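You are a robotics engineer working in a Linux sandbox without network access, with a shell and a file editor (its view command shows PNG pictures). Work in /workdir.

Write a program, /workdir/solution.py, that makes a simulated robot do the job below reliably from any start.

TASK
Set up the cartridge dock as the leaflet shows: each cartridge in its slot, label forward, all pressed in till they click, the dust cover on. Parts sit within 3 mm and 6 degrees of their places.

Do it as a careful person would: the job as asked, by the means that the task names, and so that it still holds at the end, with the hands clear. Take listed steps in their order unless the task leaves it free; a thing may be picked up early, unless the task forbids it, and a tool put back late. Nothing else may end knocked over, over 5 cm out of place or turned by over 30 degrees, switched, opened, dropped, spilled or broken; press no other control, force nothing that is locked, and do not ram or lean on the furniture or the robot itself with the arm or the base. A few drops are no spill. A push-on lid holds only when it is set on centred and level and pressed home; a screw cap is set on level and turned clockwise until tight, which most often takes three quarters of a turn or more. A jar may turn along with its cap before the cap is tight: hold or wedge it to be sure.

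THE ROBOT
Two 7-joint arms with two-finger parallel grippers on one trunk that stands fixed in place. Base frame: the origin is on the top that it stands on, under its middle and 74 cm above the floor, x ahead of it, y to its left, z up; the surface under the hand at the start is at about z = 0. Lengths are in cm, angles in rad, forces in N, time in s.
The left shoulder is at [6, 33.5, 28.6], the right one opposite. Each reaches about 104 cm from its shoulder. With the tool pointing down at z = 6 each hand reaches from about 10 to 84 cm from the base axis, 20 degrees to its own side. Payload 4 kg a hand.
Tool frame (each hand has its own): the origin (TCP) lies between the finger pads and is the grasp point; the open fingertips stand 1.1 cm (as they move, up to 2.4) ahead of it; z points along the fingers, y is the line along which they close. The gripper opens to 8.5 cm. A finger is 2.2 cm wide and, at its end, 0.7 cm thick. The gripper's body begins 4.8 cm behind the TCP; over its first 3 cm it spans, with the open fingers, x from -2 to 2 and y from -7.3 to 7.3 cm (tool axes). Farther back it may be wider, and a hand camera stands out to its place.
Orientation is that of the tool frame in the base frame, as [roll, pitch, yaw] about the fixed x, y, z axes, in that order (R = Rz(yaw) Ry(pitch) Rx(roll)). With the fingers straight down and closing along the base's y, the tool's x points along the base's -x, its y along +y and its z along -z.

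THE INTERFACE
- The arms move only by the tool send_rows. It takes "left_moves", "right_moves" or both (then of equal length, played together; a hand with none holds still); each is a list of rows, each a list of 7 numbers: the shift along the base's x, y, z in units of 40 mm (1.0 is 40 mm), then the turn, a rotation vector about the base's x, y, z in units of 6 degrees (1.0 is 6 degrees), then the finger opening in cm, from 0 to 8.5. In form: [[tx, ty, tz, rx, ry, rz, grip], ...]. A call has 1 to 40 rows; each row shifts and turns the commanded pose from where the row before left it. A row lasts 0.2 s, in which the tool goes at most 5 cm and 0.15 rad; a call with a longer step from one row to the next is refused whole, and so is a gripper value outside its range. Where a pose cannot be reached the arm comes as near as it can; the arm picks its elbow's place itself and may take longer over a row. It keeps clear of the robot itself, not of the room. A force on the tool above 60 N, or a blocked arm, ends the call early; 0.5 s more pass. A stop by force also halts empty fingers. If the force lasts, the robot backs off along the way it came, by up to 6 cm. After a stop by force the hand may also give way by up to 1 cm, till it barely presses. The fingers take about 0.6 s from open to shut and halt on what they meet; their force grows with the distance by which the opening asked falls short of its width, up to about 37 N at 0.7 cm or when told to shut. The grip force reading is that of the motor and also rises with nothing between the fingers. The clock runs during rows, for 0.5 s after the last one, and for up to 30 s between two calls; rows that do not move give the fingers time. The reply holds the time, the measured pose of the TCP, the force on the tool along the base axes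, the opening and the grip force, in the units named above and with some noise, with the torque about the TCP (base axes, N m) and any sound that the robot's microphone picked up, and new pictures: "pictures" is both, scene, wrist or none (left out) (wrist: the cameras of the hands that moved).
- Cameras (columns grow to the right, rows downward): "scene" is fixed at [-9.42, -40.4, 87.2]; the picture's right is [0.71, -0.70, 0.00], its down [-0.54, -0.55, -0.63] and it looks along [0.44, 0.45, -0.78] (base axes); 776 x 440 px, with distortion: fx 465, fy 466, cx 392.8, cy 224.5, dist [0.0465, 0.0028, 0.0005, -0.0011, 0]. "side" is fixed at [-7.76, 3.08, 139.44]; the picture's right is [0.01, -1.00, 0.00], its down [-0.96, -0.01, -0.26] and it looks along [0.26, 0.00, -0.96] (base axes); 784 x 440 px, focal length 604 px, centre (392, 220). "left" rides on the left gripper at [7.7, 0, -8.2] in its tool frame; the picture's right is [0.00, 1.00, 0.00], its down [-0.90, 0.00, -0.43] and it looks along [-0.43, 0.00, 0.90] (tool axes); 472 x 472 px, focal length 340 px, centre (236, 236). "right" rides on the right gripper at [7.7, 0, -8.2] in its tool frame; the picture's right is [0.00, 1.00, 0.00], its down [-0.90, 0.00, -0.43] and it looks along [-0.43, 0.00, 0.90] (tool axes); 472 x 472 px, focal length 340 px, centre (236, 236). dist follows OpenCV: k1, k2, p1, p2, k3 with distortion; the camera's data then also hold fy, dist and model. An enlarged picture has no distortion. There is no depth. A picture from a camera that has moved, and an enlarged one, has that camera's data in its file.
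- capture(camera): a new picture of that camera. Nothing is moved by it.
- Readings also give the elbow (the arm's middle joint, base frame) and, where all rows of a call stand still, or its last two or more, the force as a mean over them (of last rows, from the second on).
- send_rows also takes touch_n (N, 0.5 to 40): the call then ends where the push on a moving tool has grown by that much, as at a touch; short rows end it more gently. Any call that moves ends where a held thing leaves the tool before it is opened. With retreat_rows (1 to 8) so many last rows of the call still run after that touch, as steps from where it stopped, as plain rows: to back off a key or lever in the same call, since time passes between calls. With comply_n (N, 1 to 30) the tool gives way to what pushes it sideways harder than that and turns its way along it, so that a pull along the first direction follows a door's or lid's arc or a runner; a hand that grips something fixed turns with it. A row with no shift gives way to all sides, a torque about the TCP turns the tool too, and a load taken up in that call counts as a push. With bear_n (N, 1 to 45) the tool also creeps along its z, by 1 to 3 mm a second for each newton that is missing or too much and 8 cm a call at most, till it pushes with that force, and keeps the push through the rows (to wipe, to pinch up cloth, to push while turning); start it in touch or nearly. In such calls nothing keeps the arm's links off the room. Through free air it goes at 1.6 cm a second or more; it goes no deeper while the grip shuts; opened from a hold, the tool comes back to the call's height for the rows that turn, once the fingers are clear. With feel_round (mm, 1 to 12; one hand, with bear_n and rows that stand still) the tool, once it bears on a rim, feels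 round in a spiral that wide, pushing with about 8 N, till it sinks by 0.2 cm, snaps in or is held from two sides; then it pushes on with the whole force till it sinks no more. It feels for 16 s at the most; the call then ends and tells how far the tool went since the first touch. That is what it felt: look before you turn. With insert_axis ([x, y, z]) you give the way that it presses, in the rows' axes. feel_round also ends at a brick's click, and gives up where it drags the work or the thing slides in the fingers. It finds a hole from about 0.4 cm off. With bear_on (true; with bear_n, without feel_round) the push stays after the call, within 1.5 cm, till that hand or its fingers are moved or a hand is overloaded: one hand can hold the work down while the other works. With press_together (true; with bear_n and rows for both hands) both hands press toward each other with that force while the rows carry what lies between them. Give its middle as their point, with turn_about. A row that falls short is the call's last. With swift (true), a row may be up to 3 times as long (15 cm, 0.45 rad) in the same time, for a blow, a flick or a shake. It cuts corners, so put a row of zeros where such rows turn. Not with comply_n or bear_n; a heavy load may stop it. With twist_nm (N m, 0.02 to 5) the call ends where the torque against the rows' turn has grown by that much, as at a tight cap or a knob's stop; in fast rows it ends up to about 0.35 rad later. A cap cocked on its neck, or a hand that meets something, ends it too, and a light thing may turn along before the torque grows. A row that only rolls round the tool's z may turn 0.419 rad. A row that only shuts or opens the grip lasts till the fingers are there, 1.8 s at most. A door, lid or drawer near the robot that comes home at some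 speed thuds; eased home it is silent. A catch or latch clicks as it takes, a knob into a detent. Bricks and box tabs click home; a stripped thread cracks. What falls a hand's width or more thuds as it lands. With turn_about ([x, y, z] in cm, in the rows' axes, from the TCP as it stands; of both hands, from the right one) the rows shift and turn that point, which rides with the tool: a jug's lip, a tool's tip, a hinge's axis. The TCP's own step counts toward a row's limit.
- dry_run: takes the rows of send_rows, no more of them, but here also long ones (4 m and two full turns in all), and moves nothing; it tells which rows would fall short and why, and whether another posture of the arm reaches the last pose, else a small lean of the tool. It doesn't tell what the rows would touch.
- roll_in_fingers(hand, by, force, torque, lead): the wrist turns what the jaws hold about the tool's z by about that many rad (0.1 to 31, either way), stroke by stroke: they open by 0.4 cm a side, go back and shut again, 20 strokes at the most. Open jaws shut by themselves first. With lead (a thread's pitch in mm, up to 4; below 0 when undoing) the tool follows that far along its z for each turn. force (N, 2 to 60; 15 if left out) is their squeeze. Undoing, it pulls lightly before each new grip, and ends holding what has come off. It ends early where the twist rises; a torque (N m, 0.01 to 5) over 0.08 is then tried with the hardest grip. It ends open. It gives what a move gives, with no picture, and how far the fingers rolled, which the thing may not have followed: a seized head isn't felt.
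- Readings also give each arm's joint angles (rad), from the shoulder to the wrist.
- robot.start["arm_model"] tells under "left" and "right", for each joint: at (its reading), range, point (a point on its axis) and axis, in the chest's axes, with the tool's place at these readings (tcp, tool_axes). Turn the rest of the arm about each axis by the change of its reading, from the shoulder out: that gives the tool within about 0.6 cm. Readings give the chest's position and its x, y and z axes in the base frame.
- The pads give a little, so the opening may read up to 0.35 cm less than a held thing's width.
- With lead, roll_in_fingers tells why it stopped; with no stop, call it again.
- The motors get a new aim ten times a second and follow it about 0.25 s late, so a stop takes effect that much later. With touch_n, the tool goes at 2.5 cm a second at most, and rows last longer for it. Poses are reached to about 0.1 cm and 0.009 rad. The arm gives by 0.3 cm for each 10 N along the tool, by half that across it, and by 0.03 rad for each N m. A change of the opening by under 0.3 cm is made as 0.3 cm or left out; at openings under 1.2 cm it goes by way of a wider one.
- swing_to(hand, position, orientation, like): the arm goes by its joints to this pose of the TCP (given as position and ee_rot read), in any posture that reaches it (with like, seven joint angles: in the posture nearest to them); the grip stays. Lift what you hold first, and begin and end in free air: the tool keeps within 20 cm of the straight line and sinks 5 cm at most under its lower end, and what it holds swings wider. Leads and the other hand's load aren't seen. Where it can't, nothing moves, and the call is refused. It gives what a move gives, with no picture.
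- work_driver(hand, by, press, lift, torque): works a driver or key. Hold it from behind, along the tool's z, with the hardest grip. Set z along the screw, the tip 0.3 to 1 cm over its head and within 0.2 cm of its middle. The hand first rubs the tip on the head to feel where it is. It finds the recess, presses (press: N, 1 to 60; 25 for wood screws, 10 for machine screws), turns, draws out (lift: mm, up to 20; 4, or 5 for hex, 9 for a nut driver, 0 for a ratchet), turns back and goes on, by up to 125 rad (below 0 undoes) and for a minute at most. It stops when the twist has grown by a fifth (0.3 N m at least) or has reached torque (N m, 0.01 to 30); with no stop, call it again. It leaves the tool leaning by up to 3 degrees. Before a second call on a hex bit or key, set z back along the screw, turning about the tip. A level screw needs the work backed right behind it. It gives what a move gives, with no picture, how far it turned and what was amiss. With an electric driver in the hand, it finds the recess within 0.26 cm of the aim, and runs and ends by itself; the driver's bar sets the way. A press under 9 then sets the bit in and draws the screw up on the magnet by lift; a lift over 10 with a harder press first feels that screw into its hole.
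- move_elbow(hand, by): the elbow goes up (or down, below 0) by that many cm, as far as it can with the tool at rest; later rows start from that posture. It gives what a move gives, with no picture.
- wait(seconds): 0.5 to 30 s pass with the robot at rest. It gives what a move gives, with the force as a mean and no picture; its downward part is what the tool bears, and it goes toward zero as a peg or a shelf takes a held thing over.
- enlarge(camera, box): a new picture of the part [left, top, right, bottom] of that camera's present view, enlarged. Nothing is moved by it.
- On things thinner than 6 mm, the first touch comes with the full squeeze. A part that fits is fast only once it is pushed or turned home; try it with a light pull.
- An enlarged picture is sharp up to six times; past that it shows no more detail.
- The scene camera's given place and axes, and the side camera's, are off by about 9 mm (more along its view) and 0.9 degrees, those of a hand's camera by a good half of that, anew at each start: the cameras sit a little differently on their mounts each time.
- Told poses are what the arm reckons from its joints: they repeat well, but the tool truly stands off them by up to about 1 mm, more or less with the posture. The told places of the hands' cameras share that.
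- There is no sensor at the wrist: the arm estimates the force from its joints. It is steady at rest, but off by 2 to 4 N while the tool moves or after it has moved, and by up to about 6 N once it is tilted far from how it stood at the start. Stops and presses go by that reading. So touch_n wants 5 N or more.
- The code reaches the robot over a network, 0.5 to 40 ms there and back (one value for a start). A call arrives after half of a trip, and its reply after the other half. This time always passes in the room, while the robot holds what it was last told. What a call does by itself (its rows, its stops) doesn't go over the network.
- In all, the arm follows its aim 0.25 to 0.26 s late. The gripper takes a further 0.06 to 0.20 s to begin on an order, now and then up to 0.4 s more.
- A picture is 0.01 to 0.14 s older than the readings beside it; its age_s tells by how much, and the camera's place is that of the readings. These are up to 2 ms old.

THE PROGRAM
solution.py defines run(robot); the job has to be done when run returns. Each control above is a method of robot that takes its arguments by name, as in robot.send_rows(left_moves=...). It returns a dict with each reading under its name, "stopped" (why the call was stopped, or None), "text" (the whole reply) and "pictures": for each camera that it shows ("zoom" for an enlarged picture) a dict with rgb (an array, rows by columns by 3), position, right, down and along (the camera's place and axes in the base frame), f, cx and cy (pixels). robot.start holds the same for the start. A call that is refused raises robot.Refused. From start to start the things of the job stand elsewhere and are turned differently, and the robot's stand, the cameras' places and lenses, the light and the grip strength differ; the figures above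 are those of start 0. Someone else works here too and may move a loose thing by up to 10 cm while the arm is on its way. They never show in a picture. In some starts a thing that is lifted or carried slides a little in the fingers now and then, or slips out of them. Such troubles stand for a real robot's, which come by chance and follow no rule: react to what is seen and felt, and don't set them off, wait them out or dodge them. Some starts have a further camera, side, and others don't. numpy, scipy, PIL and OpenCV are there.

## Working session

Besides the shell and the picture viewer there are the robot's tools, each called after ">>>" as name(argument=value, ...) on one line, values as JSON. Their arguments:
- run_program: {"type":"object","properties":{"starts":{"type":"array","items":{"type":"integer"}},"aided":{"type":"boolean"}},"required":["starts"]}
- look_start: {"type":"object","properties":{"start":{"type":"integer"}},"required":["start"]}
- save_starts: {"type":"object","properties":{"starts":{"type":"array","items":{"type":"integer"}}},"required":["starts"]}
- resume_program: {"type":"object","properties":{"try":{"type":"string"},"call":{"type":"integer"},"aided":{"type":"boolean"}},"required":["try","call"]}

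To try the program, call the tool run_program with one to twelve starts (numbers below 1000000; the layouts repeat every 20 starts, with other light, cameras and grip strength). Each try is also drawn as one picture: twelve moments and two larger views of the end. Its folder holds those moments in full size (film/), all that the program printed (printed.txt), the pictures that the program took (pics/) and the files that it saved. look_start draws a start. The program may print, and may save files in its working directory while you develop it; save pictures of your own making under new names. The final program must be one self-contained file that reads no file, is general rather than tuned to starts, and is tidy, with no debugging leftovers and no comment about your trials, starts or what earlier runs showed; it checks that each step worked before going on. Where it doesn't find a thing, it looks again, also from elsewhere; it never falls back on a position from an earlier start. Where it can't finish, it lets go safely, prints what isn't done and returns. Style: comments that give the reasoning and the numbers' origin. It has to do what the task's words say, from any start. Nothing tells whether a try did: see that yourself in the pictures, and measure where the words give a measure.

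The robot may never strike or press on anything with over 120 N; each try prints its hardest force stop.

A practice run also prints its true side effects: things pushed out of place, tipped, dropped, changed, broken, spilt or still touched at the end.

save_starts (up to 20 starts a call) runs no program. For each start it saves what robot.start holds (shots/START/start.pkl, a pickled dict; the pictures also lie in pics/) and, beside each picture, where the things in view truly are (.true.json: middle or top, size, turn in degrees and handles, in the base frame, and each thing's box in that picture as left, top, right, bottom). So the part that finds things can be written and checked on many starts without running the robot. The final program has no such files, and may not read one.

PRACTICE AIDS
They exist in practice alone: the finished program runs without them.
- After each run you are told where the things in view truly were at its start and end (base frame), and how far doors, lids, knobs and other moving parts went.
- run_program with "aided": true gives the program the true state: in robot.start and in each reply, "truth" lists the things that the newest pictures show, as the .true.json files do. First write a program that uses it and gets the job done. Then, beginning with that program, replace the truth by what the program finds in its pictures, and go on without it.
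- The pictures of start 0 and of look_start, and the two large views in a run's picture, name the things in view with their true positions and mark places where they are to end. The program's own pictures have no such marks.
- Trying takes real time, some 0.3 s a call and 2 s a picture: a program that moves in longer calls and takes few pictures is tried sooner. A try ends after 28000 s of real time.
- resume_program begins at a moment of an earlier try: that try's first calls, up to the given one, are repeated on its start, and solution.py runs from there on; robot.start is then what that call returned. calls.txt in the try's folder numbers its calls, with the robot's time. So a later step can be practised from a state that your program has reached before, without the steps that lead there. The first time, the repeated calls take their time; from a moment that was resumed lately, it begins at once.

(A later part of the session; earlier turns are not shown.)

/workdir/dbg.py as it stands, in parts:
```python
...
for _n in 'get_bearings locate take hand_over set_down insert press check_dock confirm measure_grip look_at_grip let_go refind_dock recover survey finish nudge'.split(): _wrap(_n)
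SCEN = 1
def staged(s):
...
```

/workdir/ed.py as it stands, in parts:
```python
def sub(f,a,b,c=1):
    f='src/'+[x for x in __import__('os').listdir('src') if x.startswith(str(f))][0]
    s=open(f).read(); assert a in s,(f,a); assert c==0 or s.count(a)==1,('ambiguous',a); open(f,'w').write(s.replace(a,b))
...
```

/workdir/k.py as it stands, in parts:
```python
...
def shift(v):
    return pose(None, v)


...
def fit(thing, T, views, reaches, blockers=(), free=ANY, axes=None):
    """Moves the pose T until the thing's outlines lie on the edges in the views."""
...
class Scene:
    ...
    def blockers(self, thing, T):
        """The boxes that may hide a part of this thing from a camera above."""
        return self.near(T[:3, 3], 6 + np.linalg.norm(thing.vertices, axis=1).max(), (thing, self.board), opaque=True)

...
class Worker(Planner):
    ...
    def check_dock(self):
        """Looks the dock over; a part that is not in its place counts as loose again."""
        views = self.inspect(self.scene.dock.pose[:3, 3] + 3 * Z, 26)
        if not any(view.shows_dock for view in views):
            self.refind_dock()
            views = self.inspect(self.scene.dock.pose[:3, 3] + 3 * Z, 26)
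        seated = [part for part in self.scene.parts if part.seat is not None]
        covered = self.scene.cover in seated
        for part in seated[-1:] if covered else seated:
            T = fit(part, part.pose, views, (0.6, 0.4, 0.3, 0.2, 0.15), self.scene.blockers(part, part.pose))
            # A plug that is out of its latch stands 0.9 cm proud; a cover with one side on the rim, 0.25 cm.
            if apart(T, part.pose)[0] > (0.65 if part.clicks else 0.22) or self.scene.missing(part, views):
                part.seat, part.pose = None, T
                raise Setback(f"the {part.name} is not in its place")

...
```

```bash
cd /workdir && cat d25.py && sed -n 80,140p dbg.py && cat src/00_head.py src/10_geom.py src/55_fit.py
```

```text
from ex import *
import k as S
ims=[]
for f in sorted(glob.glob('runs/*/states.pkl')):
    run=f.split('/')[1]
    for r in states(run)['recs']:
        if r['kind']=='dock' and len(r['views'])>1 and r['seats']['dust cover'] is not None:
            w,V,P=restore(S,run,r); sc=w.scene; p=sc.cover; bl=sc.blockers(p,p.pose)
            if run<'023':
                T=S.fit(sc.dock,sc.dock.pose,V,(0.6,0.4,0.2,0.15),[b for q in sc.parts for b in q.boxes(opaque=True) if q.pose is not None] if all(q.pose is not None for q in sc.parts) else (),S.FLAT); sc.move_dock(T)
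            t=r['truth']['dust cover']; td=r['truth']['cartridge dock']; out=[]
            for start in (p.pose,S.shift(0.6*S.Z)@p.pose):
                T=S.fit(p,start,V,(0.6,0.4,0.3,0.2,0.15),bl); out.append(f"{(T-p.pose)[:3,3].round(2)} {S.apart(T,p.pose)[0]:.2f} sup {S.support(p,T,V,bl)[0]:.2f}")
            print(run,r['n'],'true',(np.subtract(t['centre'],td['centre'])-[0,2.4,4.5]).round(1),t.get('tilt'),*out,f'own {S.support(p,p.pose,V,bl)[0]:.2f}')
            if run=='024_start104': ims+=[crop(S,v,[(p,p.pose),(sc.dock,sc.dock.pose)],p.pose[:3,3]-3*S.Z,12,560) for v in V]
sheet(ims,3)
    s.get_bearings(); sc = s.scene
    def until(p, stop=lambda: False):
        while p.seat is None and p.setbacks < 8 and not stop():
            if not s.attempt(s.step, p): p.setbacks += 1
    p = sc.parts[int(s.rng.choice([0, 4, 6, 7]))]; until(p, lambda: p.arm and s.plan_seating(p.arm, p, p.arm.pinch, p.arm.grip))
    def shallow(arm, goal, again=False):
        s.rows(arm, shift(((sc.dock.pose @ goal - arm.held.pose)[2, 3] + 0.85) * Z) @ arm.tool, step=0.2, touch_n=TOUCH)
        arm.held.seat = goal; s.let_go(arm); sc.move_dock(sc.dock.pose); s.log('STAGED shallow')
    s.press = shallow; until(p); del s.press
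    for _ in range(4):
        if s.attempt(s.check_dock): break
        until(p)
    p = sc.cover
    def askew(arm, goal, again=False):
        off = [(0.45, 0, 0), (-0.4, 0.3, 0), (0, 0.5, 0), (0.3, -0.5, 0)][s.rng.integers(4)]
        s.line(arm, shift(off) @ arm.tool @ turn(Z, s.rng.uniform(-2, 2))); s.rows(arm, shift(-1.2 * Z) @ arm.tool, step=0.2, touch_n=TOUCH)
        arm.held.seat = goal; s.let_go(arm); sc.move_dock(sc.dock.pose); s.log('STAGED askew', off)
    s.press = askew; until(p); del s.press
    for _ in range(4):
        if s.attempt(s.check_dock): break
        until(p)
_run, _Worker = run, Worker
def run(robot):
    tape = Tape(robot); w = Dbg(tape)
    try:
        try:
            with contextlib.redirect_stdout(w.f): staged(w) if SCEN else w.work()
        finally: w.finish()
        print('undone', [p.name for p in w.scene.parts if p.seat is None], 'setbacks', [p.setbacks for p in w.scene.parts], 'time', round(w.t), 'cpu', round(time.process_time() - w.cpu))
    except Exception:
        print(traceback.format_exc()[-1200:])
"""Sets up the cartridge dock as its leaflet shows.

The leaflet's order is: the back row (purple, yellow, green), the front row (red, blue, orange), the link
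stick, the selector knob and the dust cover.

The hand cameras survey the table and are calibrated on the dock. Each part is then measured from close by,
by fitting its model to the edges in three pictures, and taken by a grip for which there is room. A part that
lies down goes to the other hand, or is stood up on the board, so that it can be pressed in from above with its
label forward. Over the dock, the grip and the dock are measured once more, and the part is let go only when it
has clicked home. Whatever does not work out raises a Setback, after which the program looks again and goes on
from the state that it finds.
"""
import collections
import contextlib
import functools
import itertools

import cv2
import numpy as np
from scipy import ndimage
from scipy.spatial.distance import cdist
from scipy.spatial.transform import Rotation as Rot

# ----------------------------------------------------------------------------- geometry
# Poses are 4 x 4 matrices, lengths are in cm, and angles are in degrees unless they are joint angles.
X, Y, Z = np.eye(3)


def unit(v):
    v = np.asarray(v, float)
    return v / (np.linalg.norm(v, axis=-1, keepdims=True) + 1e-12)


def cross(a, b):
    """As np.cross, which is slow on small arrays."""
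    return a[..., [1, 2, 0]] * b[..., [2, 0, 1]] - a[..., [2, 0, 1]] * b[..., [1, 2, 0]]


def pose(R=None, p=(0, 0, 0)):
    T = np.eye(4)
    if R is not None:
        T[:3, :3] = R
    T[:3, 3] = p
    return T


def shift(v):
    return pose(None, v)


def turn(axis, degrees):
    return pose(Rot.from_rotvec(unit(axis) * np.radians(degrees)).as_matrix())


def twist(d):
    """A small change of pose: a shift in cm, then a rotation vector in rad."""
    return pose(Rot.from_rotvec(d[3:6]).as_matrix(), d[:3])


def frame(y, z, p=(0, 0, 0)):
    """The pose at p with this z axis and with its y axis as near to y as can be."""
    z = unit(z)
    x = unit(cross(y, z))
    return pose(np.column_stack([x, cross(z, x), z]), p)


def apply(T, points):
    return np.asarray(points, float) @ T[:3, :3].T + T[:3, 3]


def angle_between(a, b):
    return float(np.degrees(np.arccos(np.clip(unit(a) @ unit(b), -1, 1))))


def yaw_of(T):
    return float(np.degrees(np.arctan2(T[1, 0], T[0, 0])))


def apart(A, B):
    """How far two poses differ, in cm and in degrees."""
    cosine = (np.trace(A[:3, :3].T @ B[:3, :3]) - 1) / 2
    return float(np.linalg.norm(A[:3, 3] - B[:3, 3])), float(np.degrees(np.arccos(np.clip(cosine, -1, 1))))


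def circle(count):
    angles = np.arange(count) * 2 * np.pi / count
    return np.column_stack([np.cos(angles), np.sin(angles)])


def corners(centre, size):
    return np.array(centre, float) + np.array(list(itertools.product((-.5, .5), repeat=3))) * size


# ----------------------------------------------------------------------------- fitting models to pictures
ANY, FLAT = (0, 1, 2, 3, 4, 5), (0, 1, 5)       # which shifts (0-2) and turns (3-5) a fit may use


def patches(view, thing, T):
    """The thing's patches of one colour: their corners, their solid, and the colour that they show, if it is known.

    The faces of coloured plastic are lit so unequally that each one is taken by itself.
    """
    eye = np.linalg.solve(T, np.append(view.eye, 1))[:3]
    for solid in thing.outlined:
        if solid.tone not in COLOURS:
            yield apply(T, solid.vertices), solid, None
        for normal, face in solid.faces if solid.tone in COLOURS or solid.tone == "black" else ():
            # The sides of black things are too dark to tell from each other.
            if unit(eye - face[0]) @ normal > 0.2 and (solid.tone != "black" or T[2, :3] @ normal > 0.6):
                spots = apply(T, solid.spots[solid.normals @ normal > 0])
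                pixels = view.project(spots)
                seen = view.sees(spots)
                matching = seen & (view.sample(view.tone(solid.tone), pixels) > 0.4)
                if matching.sum() > max(2, 0.4 * seen.sum()):
                    yield apply(T, face), solid, np.median(view.sample(view.image, pixels)[matching], axis=0)


def trace(view, vertices, tone, own, reach, blockers):
    """Looks across a patch's outline for its edge in the picture, up to reach cm to each side.

    Gives, for each visible point of the outline: the point, the normal of the plane through the eye and the
    edge, the point's distance from that plane, how sure that distance is, and whether an edge was found.
    """
    if view.depth(vertices).min() < 1.5:
        return np.zeros((0, 9))
    pixels = view.project(vertices)
    ring = cv2.convexHull(pixels, returnPoints=False)[:, 0]
    ring = np.append(ring, ring[0])
    sides = np.diff(pixels[ring], axis=0)
    arc = np.concatenate([[0], np.cumsum(np.linalg.norm(sides, axis=1))])
    count = int(np.clip(arc[-1] / 5, 8, 120))
    side, share = np.divmod(np.interp((np.arange(count) + 0.5) / count * arc[-1], arc, np.arange(len(arc))), 1)
    side = side.astype(int)
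    points = vertices[ring[side]] + share[:, None] * (vertices[ring[side + 1]] - vertices[ring[side]])
    visible = view.sees(points) & ~hidden(view.eye, points, blockers)
    if not visible.any():
        return np.zeros((0, 9))
    points, along = points[visible], unit(sides[side[visible]])
    outward, at, scale = along[:, ::-1] * [1, -1], view.project(points), view.f / view.depth(points)
    width = int(np.clip(reach * scale.mean(), 2, 60))
    steps = np.arange(-width - 4, width + 5)
    lines = (at[:, None] + outward[:, None] * steps[:, None]).astype(np.float32)
    colour, clear = view.sample(view.image, lines), view.sample(view.clear, lines)
    if own is None:
        match = view.sample(view.tone(tone), lines)
    else:       # across one face, shading changes the colour by up to a fifth
        match = ramp(np.linalg.norm(colour - own, axis=2) / np.linalg.norm(own), 0.35, 0.1)
    # The edge is where the colour changes fastest, among the places where the patch ends.
    ends = np.clip(match[:, :-6] - match[:, 6:], 0, 1) * clear[:, :-6] * clear[:, 6:]
    strength = np.linalg.norm(colour[:, 4:-2] - colour[:, 2:-4], axis=2) * np.sqrt(ends)
    k = 1 + (strength * np.exp(-0.5 * (steps[3:-3] / (width + 2)) ** 2))[:, 1:-1].argmax(axis=1)
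    before, peak, after = (strength[np.arange(len(k)), k + i] for i in (-1, 0, 1))
    offset = steps[3:-3][k] + np.clip(0.5 * (after - before) / np.maximum(2 * peak - before - after, 1e-6), -1, 1)
    found = (peak > 0.008) & (ends[np.arange(len(k)), k] > 0.2) & (np.abs(offset) < width + 0.5)
    edge = at + outward * offset[:, None]
    normals = unit(cross(view.rays(edge), view.rays(edge + along))) @ view.camera[:3, :3].T
    # An edge is good to about half a pixel; the arm's told pose and the models add 0.3 mm.
    return np.column_stack([points, normals, ((points - view.eye) * normals).sum(axis=1), np.hypot(0.5 / scale, 0.03), found])


def trace_thing(view, thing, T, reach, blockers):
    own = thing.boxes(T, opaque=True)
    return np.vstack([np.zeros((0, 9))] + [
        trace(view, vertices, solid.tone, colour, reach, list(blockers) + (own[1:] if solid is thing.body else own[:1]))
        for vertices, solid, colour in patches(view, thing, T)])


def leverage(edges, origin):
    """How each edge distance changes with a small shift and turn of the thing, in the axes of origin."""
    normals = edges[:, 3:6] @ origin[:3, :3]
    return np.hstack([normals, cross((edges[:, :3] - origin[:3, 3]) @ origin[:3, :3], normals)])


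def robust_step(J, edges, reach, prior, pull=0):
    """The least-squares step that brings the outlines on to their edges, deaf to stray edges, and its firmness."""
    distance, sigma, found = edges[:, 6:].T
    step = np.zeros(J.shape[1])
    for tolerance in (reach / 2, reach / 3, reach / 5, reach / 5):
        weight = found / sigma ** 2 / (1 + ((distance + J @ step) / np.maximum(1.5 * sigma, tolerance)) ** 2) ** 2
        firmness = J.T @ (J * weight[:, None]) + prior
        step = -np.linalg.solve(firmness, J.T @ (weight * distance) + pull)
    return step, firmness


def fit(thing, T, views, reaches, blockers=(), free=ANY, axes=None):
    """Moves the pose T until the thing's outlines lie on the edges in the views."""
    free = list(free)
    damping = np.diag(np.array([20, 20, 20, 150, 150, 150])[free])
    for reach in reaches:
        edges = np.vstack([trace_thing(view, thing, T, reach, blockers) for view in views])
        origin = pose(axes, T[:3, 3])
        step = np.zeros(6)
        step[free] = robust_step(leverage(edges, origin)[:, free], edges, reach, damping)[0]
        if thing.body.cylinder:     # nothing shows its turn about its own axis, so that is left alone
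            axis = T[:3, 2] @ origin[:3, :3]
            step[3:] -= axis * (axis @ step[3:])
        T = origin @ twist(step) @ np.linalg.inv(origin) @ T
    return T


def support(thing, T, views, blockers=()):
    """The share of the visible outline that lies on an edge, and how many of its points are visible."""
    edges = np.vstack([trace_thing(view, thing, T, 0.3, blockers) for view in views])
    good = (edges[:, 8] > 0) & (np.abs(edges[:, 6]) < 2.5 * edges[:, 7])
    return good.sum() / max(len(edges), 1), len(edges)


def evidence(thing, poses, views, blockers=()):
    """For each pose: the area in cm² that shows the right material less twice the area that doesn't, and all area."""
    gain, seen = np.zeros(len(poses)), np.zeros(len(poses))
    R, origins = poses[:, :3, :3], poses[:, None, :3, 3]
    for solid in [*thing.solids, *thing.marks]:
        if solid.tone in ("glass", None):
            continue
        points = solid.spots @ R.transpose(0, 2, 1) + origins
        others = [other.box for other in thing.solids if other is not solid and other.tone not in ("hole", "glass")]
        for view in views:
            eye = (view.eye - origins) @ R
            area = np.maximum((solid.normals * unit(eye - solid.spots)).sum(axis=-1), 0) * view.sees(points)
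            if area.any():
                area *= ~hidden(eye, solid.spots, others) & ~hidden(view.eye, points, blockers)
                area *= view.f / 10 / np.maximum(view.depth(origins), 20)       # near views count for more
                gain += (area * (3 * view.sample(view.tone(solid.tone), view.project(points)) - 2)).sum(axis=1)
                seen += area.sum(axis=1)
    return gain, seen


class Calibration:
    """A Kalman filter over the dock's pose, each camera's place on its mount and the zeros of each arm's joints.

    A joint that is off by 0.3 degrees moves the tool by a millimetre, but what its camera sees by three, and
    differently in each posture. So every picture of the dock is taken in.
    """

    def __init__(self, dock, arms):
        self.dock, self.arms = dock, arms
        for arm in arms:
            arm.mount, arm.zeros = np.eye(4), np.zeros(7)
        # At first the dock is known to 2 cm, a mount to 3 mm and 0.005 rad, and a joint to 0.001 rad.
        self.firmness = np.diag(np.array([2, 2, 0.1] + ([0.3] * 3 + [0.005] * 3 + [0.001] * 7) * len(arms)) ** -2)

    def doubt_dock(self, distance):
        """Takes in that the dock may have been pushed about this far."""
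        spread = np.linalg.inv(self.firmness)
        spread[:3, :3] += np.diag([1, 1, 0.01]) * distance ** 2
        self.firmness = np.linalg.inv(spread)

    def learn(self, sightings, reaches, blockers=()):
        """Takes in some views. They may disagree at first, so each comes with the pose at which it shows the dock."""
        dock, total = self.dock, np.zeros(len(self.firmness))
        for reach, tolerance in [(0.3, 8), *zip(reaches, reaches)]:
            edges, J, origin = [], [], shift(dock.pose[:3, 3])
            for view, T in sightings.items():
                found = trace_thing(view, dock, T, reach, blockers)
                found[:, :3] = apply(dock.pose @ np.linalg.inv(T), found[:, :3])
                found[:, 6] = ((found[:, :3] - view.eye) * found[:, 3:6]).sum(axis=1)
                found[:, 8] /= 20       # the points along an edge share most of their error
                _, joints, axes = view.arm.chain.forward(view.q[None])
                by_joints = (cross(axes, found[:, None, :3] - joints) * found[:, None, 3:6]).sum(axis=2)
                own = -np.hstack([leverage(found, view.camera), by_joints])
                edges.append(found)
                J.append(np.hstack([leverage(found, origin)[:, FLAT], *(own * (arm is view.arm) for arm in self.arms)]))
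            step, firmness = robust_step(np.vstack(J), np.vstack(edges), tolerance, self.firmness, self.firmness @ total)
            total += step
            dock.pose = origin @ twist([step[0], step[1], 0, 0, 0, step[2]]) @ np.linalg.inv(origin) @ dock.pose
            for arm, change in zip(self.arms, step[3:].reshape(len(self.arms), -1)):
                arm.mount, arm.zeros = arm.mount @ twist(change), arm.zeros + change[6:]
                arm.place()
            for view in sightings:
                view.place()
            sightings = dict.fromkeys(sightings, dock.pose)
        self.firmness = firmness
```

```bash
cd /workdir && cat > e1.py <<'EOF'
from ed import *
sub(90,'''            T = fit(part, part.pose, views, (0.6, 0.4, 0.3, 0.2, 0.15), self.scene.blockers(part, part.pose))
''','''            # The cover's faint edges would cling to the dock's, so its fit starts from where it would sit on the rim.
            start = shift(0.6 * Z) @ part.pose if covered else part.pose
            T = fit(part, start, views, (0.6, 0.4, 0.3, 0.2, 0.15), self.scene.blockers(part, part.pose))
''')
EOF
PYTHONPATH=. python e1.py; sed -i 's/^SCEN = 1/SCEN = 0/' dbg.py; sh mk.sh; cat src/20_kin.py src/30_body.py src/40_arms.py
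```

```text
# ----------------------------------------------------------------------------- arm kinematics
class Chain:
    """One arm's kinematics, from the model that the robot tells; it works on many postures at once."""

    def __init__(self, model, chest):
        self.at = np.array(model["at"])
        self.low, self.high = np.array(model["range"]).T
        self.points = apply(chest, model["point"])
        self.axes = unit(model["axis"]) @ chest[:3, :3].T
        self.skews = cross(np.eye(3), self.axes[:, None])
        self.tool = chest @ pose(Rot.from_matrix(np.array(model["tool_axes"]).T).as_matrix(), model["tcp"])
        tool, joints, axes = (a[0] for a in self.forward(np.zeros((1, 7))))
        self.upright = tool[:3, :3]
        self.signs = np.sign(axes.sum(axis=1))
        self.base = joints[0] * [1, 1, 0]
        self.shoulder = self.base + Z * joints[1, 2]
        self.upper, self.fore, self.hand = np.diff([joints[1, 2], joints[3, 2], joints[5, 2], tool[2, 3]])

    def forward(self, q):
        """The tool poses, joint places and joint axes of the postures q."""
        n = len(q)
        R, t = np.tile(np.eye(3), (n, 1, 1)), np.zeros((n, 3))
        joints, axes = np.empty((n, 7, 3)), np.empty((n, 7, 3))
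        a = (q - self.at)[..., None, None]
        turns = np.eye(3) + np.sin(a) * self.skews + (1 - np.cos(a)) * (self.skews @ self.skews)
        for i, (point, axis) in enumerate(zip(self.points, self.axes)):
            joints[:, i], axes[:, i] = R @ point + t, R @ axis
            R = R @ turns[:, i]
            t = joints[:, i] - R @ point
        T = np.tile(np.eye(4), (n, 1, 1))
        T[:, :3, :3], T[:, :3, 3] = R, t
        return T @ self.tool, joints, axes

    def refine(self, q, goal, steps=6, turned=True):
        """Moves each posture the least way to its goal pose, or only to its place; also tells which ones arrive."""
        q = np.array(q, float)
        for step in range(steps + 1):
            T, joints, axes = self.forward(q)
            # 30 cm of shift weigh as much as one radian, about the length of the hand.
            spin = cross(np.swapaxes(T[:, :3, :3], -1, -2), np.swapaxes(goal[..., :3, :3], -1, -2)).sum(axis=1) / 2
            error = np.hstack([(goal[..., :3, 3] - T[:, :3, 3]) / 30, spin * turned])
            if step == steps or np.all(np.abs(error) < 1e-4):
                break
            J = np.concatenate([cross(axes, T[:, None, :3, 3] - joints) / 30, axes * turned], axis=2)
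            dq = (J @ np.linalg.solve(J.transpose(0, 2, 1) @ J + 1e-4 * np.eye(6), error[..., None]))[..., 0]
            q += dq / np.maximum(1, np.abs(dq).max(axis=1, keepdims=True) / 0.3)
        return q, np.linalg.norm(error, axis=1) < 0.002

    def slack(self, q):
        """How far the joints are from their stops; a nearly stretched elbow counts as a stop."""
        return np.minimum(np.minimum(q - self.low, self.high - q).min(axis=-1), q[..., 3] - 0.3)

    def solve(self, goal, swivels=(0, -20, 20, -40, 40, -60, 60, -80, 80)):
        """Postures for a tool pose: the closed form of an arm without offsets, then refined."""
        reach = goal[:3, 3] - self.hand * goal[:3, 2] - self.shoulder
        d, a, b = np.linalg.norm(reach), self.upper, self.fore
        bend = np.arccos(np.clip((d * d - a * a - b * b) / (2 * a * b), -1, 1))
        if not 0.25 < bend < self.high[3]:
            return np.zeros((0, 7))
        along = reach / d
        side = unit(cross(Z, along))
        lift = np.arccos((a * a + d * d - b * b) / (2 * a * d))
        s = np.radians(swivels)[:, None]
        out = np.cos(s) * cross(along, side) + np.sin(s) * side
        up = np.cos(lift) * along + np.sin(lift) * out
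        hinge = cross(out, along)
        upper = np.stack([cross(hinge, up), hinge, up], axis=2)
        wrist = (upper @ turn(Y, np.degrees(bend))[:3, :3]).transpose(0, 2, 1) @ goal[:3, :3] @ self.upright.T

        def zyz(R, sign):
            return np.column_stack([np.arctan2(sign * R[:, 1, 2], sign * R[:, 0, 2]),
                                    sign * np.arccos(np.clip(R[:, 2, 2], -1, 1)),
                                    np.arctan2(sign * R[:, 2, 1], -sign * R[:, 2, 0])])

        seeds = np.vstack([np.column_stack([zyz(upper, i), np.full(len(s), bend), zyz(wrist, j)])
                           for i in (1, -1) for j in (1, -1)]) * self.signs
        q, arrived = self.refine(seeds, goal)
        return q[arrived & (self.slack(q) > 0.05)]


# ----------------------------------------------------------------------------- clearance
# What moves is a set of balls (x, y, z, radius); what stands still is a list of boxes (pose, size).
def tip_ahead(opening):
    """How far the fingertips stand ahead of the TCP: they ride on 5.7 cm links, 1.1 cm open, 2.4 cm shut."""
    return float(np.sqrt(5.7 ** 2 - (opening / 2 - 0.55) ** 2) - 3.28)


def string_of_balls(a, b, radius, count):
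    return [[*p, radius] for p in np.linspace(a, b, count)]


FINGER_BALLS = 45      # each finger's share of hand_balls: 29 for its blade, then 16 for its links
FINGERTIPS = np.r_[0:6, FINGER_BALLS:FINGER_BALLS + 6]
COARSE = np.r_[6:FINGER_BALLS:2, FINGER_BALLS + 6:2 * FINGER_BALLS:2, 2 * FINGER_BALLS:105]     # enough for wide gaps


@functools.lru_cache(maxsize=None)
def hand_balls(opening):
    """The hand in its tool frame, traced from pictures that one hand took of the other."""
    y, tip = opening / 2, tip_ahead(opening)
    finger = [[x, y + dy, tip - 0.1, 0.1] for x in (-1, 0, 1) for dy in (0.1, 0.58)]
    finger += [[x, y + 0.34, tip - z, 0.34] for x in (-0.76, 0, 0.76) for z in (0.4, 1.0, 1.7, 2.5, 3.4)]
    finger += [[x, y + 0.9, tip - z, 0.42] for x in (-0.4, 0.4) for z in (1.1, 1.9, 2.8, 3.7)]
    for x in (-1, 1):
        finger += string_of_balls((0.8 * x, y + 2.3, tip - 5.1), (0.8 * x, 5.7 + min(y, 2) / 3, -6.8 - y / 2), 0.75, 4)
        finger += string_of_balls((0.9 * x, y + 0.8, tip - 4.5), (1.3 * x, 1.3, -8.5), 0.75, 4)
    palm = [[0, -1, -6.7, 1.9], [0, 1, -6.7, 1.9], [0, -2.4, -8.6, 2.1], [0, 2.4, -8.6, 2.1], [-4.3, 0, -10, 2.3]]
    wrist = string_of_balls((0, 0, -12.5), (0, 0, -24.5), 4.1, 5)
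    cameras = [[8, 0, -9.6, 2], [5.3, 0, -11.4, 1]] + string_of_balls((5.8, -3, -15.6), (5.8, 3, -15.6), 2.3, 3)
    return np.vstack([finger, np.array(finger) * [1, -1, 1, 1], palm, wrist, cameras])


def place_balls(T, balls):
    """The balls at each of the poses T."""
    centres = balls[:, :3] @ np.swapaxes(T[..., :3, :3], -1, -2) + T[..., None, :3, 3]
    return np.concatenate([centres, np.broadcast_to(balls[:, 3:], centres.shape[:-1] + (1,))], axis=-1)


def link_balls(joints):
    """Upper arm and forearm; their housings are 4.6 cm in radius and bulge to 6.2 cm at the joints."""
    shoulder, elbow, wrist = joints[:, None, 1], joints[:, None, 3], joints[:, None, 5]
    s = np.linspace(0, 1, 9)[:, None]
    centres = np.concatenate([shoulder + s * (elbow - shoulder), elbow + s[1:] * (wrist - elbow)], axis=1)
    radii = np.array([6.2, 5.6, 5, 5, 5, 5, 5, 5.6, 6.2, 5.6, 5, 4.6, 4.4, 4.4, 4.6, 5.2, 5.8])
    return np.concatenate([centres, np.tile(radii[:, None], (len(joints), 1, 1))], axis=2)


def gap_to_boxes(balls, boxes):
    """For each set of balls, the least gap to any box; below 0 they overlap."""
    centres, distance = np.ascontiguousarray(balls[..., :3].reshape(-1, 3).T), 99.0
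    for T, size in boxes:
        out = np.abs(T[:3, :3].T @ (centres - T[:3, 3:])) - np.reshape(size, (3, 1)) / 2
        distance = np.minimum(distance, np.sqrt((np.maximum(out, 0) ** 2).sum(axis=0)) + np.minimum(out.max(axis=0), 0))
    return (distance - balls[..., 3].ravel()).reshape(balls.shape[:-1]).min(axis=-1)


def gap_to_balls(balls, others):
    """For each set of balls, the least gap to any of the other balls."""
    distance = (cdist(others[:, :3], balls[..., :3].reshape(-1, 3)) - others[:, 3:]).min(axis=0)
    return (distance.reshape(balls.shape[:-1]) - balls[..., 3]).min(axis=-1)


def top_of(box):
    T, size = box
    return T[2, 3] + np.abs(T[2, :3]) @ size / 2


def as_balls(points, radius=0.0):
    points = np.atleast_2d(points)
    return np.concatenate([points, np.full(points.shape[:-1] + (1,), radius)], axis=-1)


def block(x, y, z):
    """The upright box that spans these ranges."""
    return shift(np.mean([x, y, z], axis=1)), np.ptp([x, y, z], axis=1)


# The work cell round the robot's stand, at its tightest: the wall ahead, the wall on the right, the shelf
# with its lamp, and the foot of the camera mast between the arms.
TABLE = block((-50, 100), (-100, 100), (-20, 0))
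ROOM = [block((69, 99), (-99, 99), (0, 199)), block((-99, 99), (-99, -61.5), (0, 199)),
        block((47, 99), (-99, 99), (72, 199)), block((-5, 5), (-5, 5), (0, 8)), block((-11, 7.5), (-2.8, 2.8), (7, 11.5))]
MAST = np.array(string_of_balls((-1, 0, 10), (-17, 0, 78), 2.6, 24))


# ----------------------------------------------------------------------------- moving the arms
LEVERS = np.array([60, 60, 36, 48, 30, 30, 15])     # about how far, in cm, a radian of each joint moves the hand


class Setback(Exception):
    """A step did not work out; the caller looks again and tries anew."""


class Refusal(Setback):
    """The robot refused a call, and nothing has moved."""


class Arm:
    """One arm: its readings, its last orders and what it holds."""

    def __init__(self, name, start):
        self.name = name
        self.side = 1 if name == "left" else -1
        self.chain = Chain(start["arm_model"][name], pose(np.array(start["chest axes"]).T, start["chest position"]))
        self.foot = np.array(string_of_balls(self.chain.base + 2 * Z, self.chain.base + 24 * Z, 5.2, 9))
        self.opening = 8.5
        self.zeros = np.zeros(7)    # how far each joint truly stands off its reading
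        self.mount = np.eye(4)      # from the camera's told pose to its true one
        self.white = np.ones(3)     # the colour that this camera shows for white
        self.held = None            # the part in the fingers
        self.pinch = None           # the faces by which it is held
        self.grip = None            # the tool's pose in that part's frame
        self.way_out = None         # the pose to back out to while the hand is among things
        self.other = None
        self.read(start)

    def read(self, reply):
        def value(key):
            return np.array(reply[f"{self.name}_{key}"], float)

        self.told = pose(Rot.from_euler("xyz", value("ee_rot")).as_matrix(), value("position"))
        self.q, self.force, self.gap = value("joint angles"), value("contact_force"), float(value("finger_gap"))
        self.place()

    def place(self):
        self.tool = self.error(self.q) @ self.told
        if self.held:
            self.held.pose = self.tool @ np.linalg.inv(self.grip)

    def error(self, q):
        """What carries the hand from its told pose to its true one, in this posture."""
        true, told = self.chain.forward(np.array([q + self.zeros, q]))[0]
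        return true @ np.linalg.inv(told)

    def balls(self, q=None, opening=None):
        """The links and the hand, in the postures q."""
        tool, joints, _ = self.chain.forward(self.q[None] if q is None else q)
        return link_balls(joints), place_balls(tool, hand_balls(round(self.gap if opening is None else opening, 1)))

    def body(self, q=None, opening=None):
        """All balls of the arm in one posture."""
        links, hand = self.balls(None if q is None else q[None], opening)
        return np.vstack([self.foot, links[0], hand[0]])

    def behind_fingers(self, q):
        """The arm without its fingers, for checks that have to come close to those."""
        links, hand = self.balls(q[None])
        return np.vstack([self.foot, links[0], hand[0, 2 * FINGER_BALLS:]])

    def load(self, q):
        tool = self.chain.forward(q)[0]
        return place_balls(tool @ np.linalg.inv(self.grip), self.held.balls)


class Mover:
    """Plans and runs the arms' moves, clear of the room, of each other and of what is on the table."""

    def __init__(self, robot, obstacles):
        self.robot = robot
        self.obstacles = obstacles
        self.left, self.right = self.arms = [Arm(name, robot.start) for name in ("left", "right")]
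        self.left.other, self.right.other = self.right, self.left
        self.random = np.random.default_rng(0)

    def call(self, control, **arguments):
        try:
            reply = getattr(self.robot, control)(**arguments)
        except self.robot.Refused as refusal:
            raise Refusal(f"{control} was refused: {refusal}") from None
        if "left_position" in reply:
            for arm in self.arms:
                arm.read(reply)
        for arm in self.arms:
            # The pads give by up to 0.35 cm; fingers that are closer still have lost their hold.
            if arm.held and arm.gap < arm.pinch.width - 0.4:
                part, arm.held = arm.held, None
                part.arm, part.pose, part.hint = None, None, part.pose[:3, 3] * [1, 1, 0] + 2 * Z
                raise Setback(f"the {part.name} slipped out of the {arm.name} hand")
        return reply

    @staticmethod
    def rest_posture(arm):
        """Upper arm upright and hand high, so that the other hand reaches the table under it."""
        q = np.array([0.35 * arm.side, -0.3, 0, 1.5, 0, 1.6, 0]) * arm.chain.signs
        q[6] = np.clip(arm.q[6], -2.6, 2.6)
        if abs(arm.q[4]) > np.pi / 2:       # a wrist that is flipped over stays so
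            q[4:6] = 2.9 * np.sign(arm.q[4]), -q[5]
        return q

    def room_gap(self, arm, q, other=None, opening=None):
        """The least gap between the arm and the room, the mast, its own foot or the other arm."""
        links, hand = arm.balls(q, opening)
        hand = hand[:, COARSE]
        both = np.concatenate([links, hand], axis=1)
        around = np.vstack([MAST, arm.other.body() if other is None else other])
        own = [gap_to_balls(balls, np.vstack([arm.foot, upper])) for balls, upper in zip(hand, links[:, :7])]
        return np.min([gap_to_boxes(both, ROOM), gap_to_balls(both, around), own,
                       gap_to_boxes(links, self.obstacles(arm)) - 1], axis=0)

    def free_gap(self, arm, q, other=None, opening=None):
        """As room_gap, and the hand and its load have to clear the things on the table by 1 cm more."""
        boxes = self.obstacles(arm)
        gap = np.minimum(self.room_gap(arm, q, other, opening), gap_to_boxes(arm.balls(q, opening)[1], boxes) - 1)
        if arm.held:
            load = arm.load(q)
            around = np.vstack([MAST, arm.foot, arm.other.body() if other is None else other])
            gap = np.min([gap, gap_to_boxes(load, boxes + ROOM) - 0.5, gap_to_balls(load, around)], axis=0)
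        return gap

    def effort(self, arm, q, start=None):
        """What a posture costs: the way there, joints near their stops and an upper arm that leans back."""
        way = np.abs(q - (arm.q if start is None else start))
        return (way.max(axis=1) + 0.15 * way.sum(axis=1) + 6 * np.maximum(0.3 - arm.chain.slack(q), 0)
                + 4 * np.maximum(-q[:, 1] - 0.1, 0) + np.maximum(np.abs(q[:, 0]) - 1.5, 0))

    def posture(self, arm, goal, other=None, margin=2.5):
        """The cheapest posture in free air for a tool pose, with its cost, or None."""
        q = arm.chain.solve(goal)
        cost = self.effort(arm, q)
        for batch in np.array_split(np.argsort(cost)[:16], 4):
            if len(batch):
                free = batch[self.free_gap(arm, q[batch], other) > margin]
                if len(free):
                    return q[free[0]], cost[free[0]]
        return None

    def reach_in(self, arm, goal, away, opening, other=None, start=None, margin=0.8):
        """Postures for a straight move between goal and goal shifted by away: (outer, inner, cost) or None."""
        inner = arm.chain.solve(goal)
        inner = inner[np.argsort(self.effort(arm, inner, start))[:18]]
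        if not len(inner):
            return None
        q, gap, sound = inner, self.room_gap(arm, inner, other, opening), np.ones(len(inner), bool)
        for share in (1 / 3, 2 / 3, 1):
            before = q
            q, arrived = arm.chain.refine(q, shift(share * np.asarray(away)) @ goal, steps=4)
            sound &= arrived & (arm.chain.slack(q) > 0.06) & (np.abs(q - before).max(axis=1) < 0.35)
            gap = np.minimum(gap, self.room_gap(arm, q, other, opening))
        # The robot itself balks at about 1 cm from its own body, so gaps near that cost the most.
        cost = (self.effort(arm, q, start) + 0.7 * np.maximum(3 - gap, 0) + 4 * np.maximum(1.7 - gap, 0)
                + 6 * np.maximum(0.25 - arm.chain.slack(inner), 0))
        cost[~sound | (gap < margin)] = np.inf
        best = cost.argmin()
        return (q[best], inner[best], cost[best]) if np.isfinite(cost[best]) else None

    def low_ways(self, arm, goal):
        """Ways on which the fingertips go all but straight while the joints bring the hand round, the lowest first."""
        start, end = arm.chain.forward(np.array([arm.q, goal]))[0][:, :3, 3]
        count = int(max(np.abs(goal - arm.q).max() / 0.6, np.linalg.norm(end - start) / 10)) + 2
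        share = np.linspace(0, 1, count + 1)[1:-1, None]
        arch = np.sin(np.pi * share)
        for attempt in range(120):
            stray = self.random.normal(0, min(max(attempt - 4, 0) / 40, 1), 9)
            q = arm.q + share * (goal - arm.q) + arch * 0.5 * stray[:7]
            height = attempt % 5 * (1.5 + attempt / 50)
            places = start + share * (end - start) + arch * 4 * np.append(stray[7:], 0) + np.sqrt(arch) * height * Z
            q, arrived = arm.chain.refine(q, np.array([shift(place) for place in places]), turned=False)
            if arrived.all() and arm.chain.slack(q).min() > 0.08:
                yield [arm.q, *q, goal]

    def route(self, arm, goal):
        """Postures to pass through to the goal, or None.

        Where no plain way is free, two trees of free ways grow from the ends till they meet.
        """
        ends = list(zip((arm.q, goal), self.free_gap(arm, np.array([arm.q, goal]))))

        def advance(a, b):
            """The last free posture on the straight way from a to b; b itself if all of the way is free."""
            way = np.linspace(a, b, int(np.abs(b - a) @ LEVERS / 3) + 3)
            for first in range(1, len(way), 12):
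                q = way[first:first + 12]
                # An end of the way may lie closer to things than the 2 cm that are kept in between.
                need = np.min([np.minimum(gap - 0.3 + 2 * np.abs(q - end).max(axis=1), 2) for end, gap in ends], axis=0)
                blocked = self.free_gap(arm, q) < need
                if blocked.any():
                    return way[max(first + blocked.argmax() - 2, 0)]
            return b

        def grow(tree, target):
            """A tree is a list of ways from its root; the one that ends nearest to the target is carried on."""
            way = min(tree, key=lambda way: np.linalg.norm((way[-1] - target) * LEVERS))
            tree.append(way + [advance(way[-1], target)])
            return tree[-1]

        def shorten(way):
            last = next(i for i in range(len(way) - 1, 0, -1) if i == 1 or advance(way[0], way[i]) is way[i])
            return [way[0]] + (shorten(way[last:]) if last < len(way) - 1 else [way[-1]])

        def cost(way):
            height = arm.chain.forward(np.array(way))[0][:, 2, 3].max()
            return np.abs(np.diff(way, axis=0)).max(axis=1).sum() + 0.3 * len(way) + (height / 3 if arm.held else 0)

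        # A load always goes low: what slips out then falls no more than a hand's length, and stays on the table.
        if not arm.held and advance(arm.q, goal) is goal:
            return [arm.q, goal]
        for way in self.low_ways(arm, goal):
            if all(advance(a, b) is b for a, b in itertools.pairwise(way)):
                return way if arm.held else shorten(way)
        trees, found = ([[arm.q]], [[goal]]), []
        for attempt in range(400 if ends[1][1] > -1.5 else 0):
            side = attempt % 2
            target = arm.q + self.random.uniform() * (goal - arm.q) + self.random.normal(0, min(0.2 + attempt / 150, 0.9), 7)
            first = grow(trees[side], np.clip(target, arm.chain.low + 0.1, arm.chain.high - 0.1))
            second = grow(trees[1 - side], first[-1])
            if second[-1] is first[-1]:
                found.append(shorten((first + second[-2::-1])[::1 - 2 * side]))
            if len(found) > 4:
                break
        return min(found, key=cost, default=None)

    def travel(self, arm, goal):
        """Goes by the joints to a posture, if there is a clear way. Tells whether it got there."""
        stops = self.route(arm, goal)
        return stops is not None and all(self.swing_leg(arm, a, b) for a, b in itertools.pairwise(stops))

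    def swing(self, arm, goal):
        if not self.travel(arm, goal):
            raise Setback(f"the {arm.name} arm finds no clear way")

    def swing_leg(self, arm, a, b):
        """One straight piece of a way by the joints. Tells whether the robot went along with it."""
        if np.abs(b - a).max() < 0.004:
            return True
        tools = arm.chain.forward(np.linspace(a, b, 9))[0]
        path = tools[:, :3, 3]
        # swing_to allows 20 cm of bulge and 5 cm of sag; well within that it goes straight by the joints.
        if (np.linalg.norm(path - np.linspace(path[0], path[-1], 9), axis=1).max() < 14
                and path[:, 2].min() > path[[0, -1], 2].min() - 3.5):
            try:
                reply = self.call("swing_to", hand=arm.name, position=path[-1].tolist(), like=b.tolist(),
                                  orientation=Rot.from_matrix(tools[-1, :3, :3]).as_euler("xyz").tolist())
                return self.arrived(arm, tools[-1], reply)
            except Refusal:     # it wants a wide berth round a load; short pieces of the way can go by rows
                if np.abs(b - a).max() < 0.2:
                    return self.arrived(arm, tools[-1], self.rows(arm, tools[-1]))
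        return self.swing_leg(arm, a, (a + b) / 2) and self.swing_leg(arm, (a + b) / 2, b)

    def rest(self, arm):
        if np.abs(arm.q - self.rest_posture(arm)).max() > 0.3:
            self.swing(arm, self.rest_posture(arm))

    def rows(self, arm, goal=None, opening=None, step=2.0, still=0, **options):
        """A straight move at step cm a row, then some still rows; gives the robot's reply."""
        goal = arm.tool if goal is None else goal
        arm.opening = arm.opening if opening is None else float(np.clip(opening, 0, 8.5))
        way = goal[:3, 3] - arm.tool[:3, 3]
        spin = np.degrees(Rot.from_matrix(goal[:3, :3] @ arm.tool[:3, :3].T).as_rotvec())
        count = int(min(np.ceil(max(np.linalg.norm(way) / step, np.linalg.norm(spin) / 5) - 1e-3), 40 - still))
        # A row counts shifts in units of 4 cm and turns in units of 6 degrees.
        moves = [[*(way / count / 4).tolist(), *(spin / count / 6).tolist(), arm.opening] for _ in range(count)]
        moves += [[0, 0, 0, 0, 0, 0, arm.opening]] * max(still, 1 - count)
        return self.call("send_rows", **{f"{arm.name}_moves": moves}, **options)

    def line(self, arm, goal, step=2.0, **options):
        """A straight move that has to arrive."""
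        if not self.arrived(arm, goal, self.rows(arm, goal, step=step, **options)):
            raise Setback(f"the {arm.name} hand fell short of its goal")

    @staticmethod
    def arrived(arm, goal, reply):
        distance, angle = apart(arm.tool, goal)
        if reply["stopped"] and distance > 0.45:
            raise Setback(f"the {arm.name} hand met something {distance:.1f} cm before its goal")
        return distance < 0.7 and angle < 4

    def fingers(self, arm, opening):
        if abs(opening - arm.opening) > 0.01:
            self.rows(arm, opening=opening, still=2)
```

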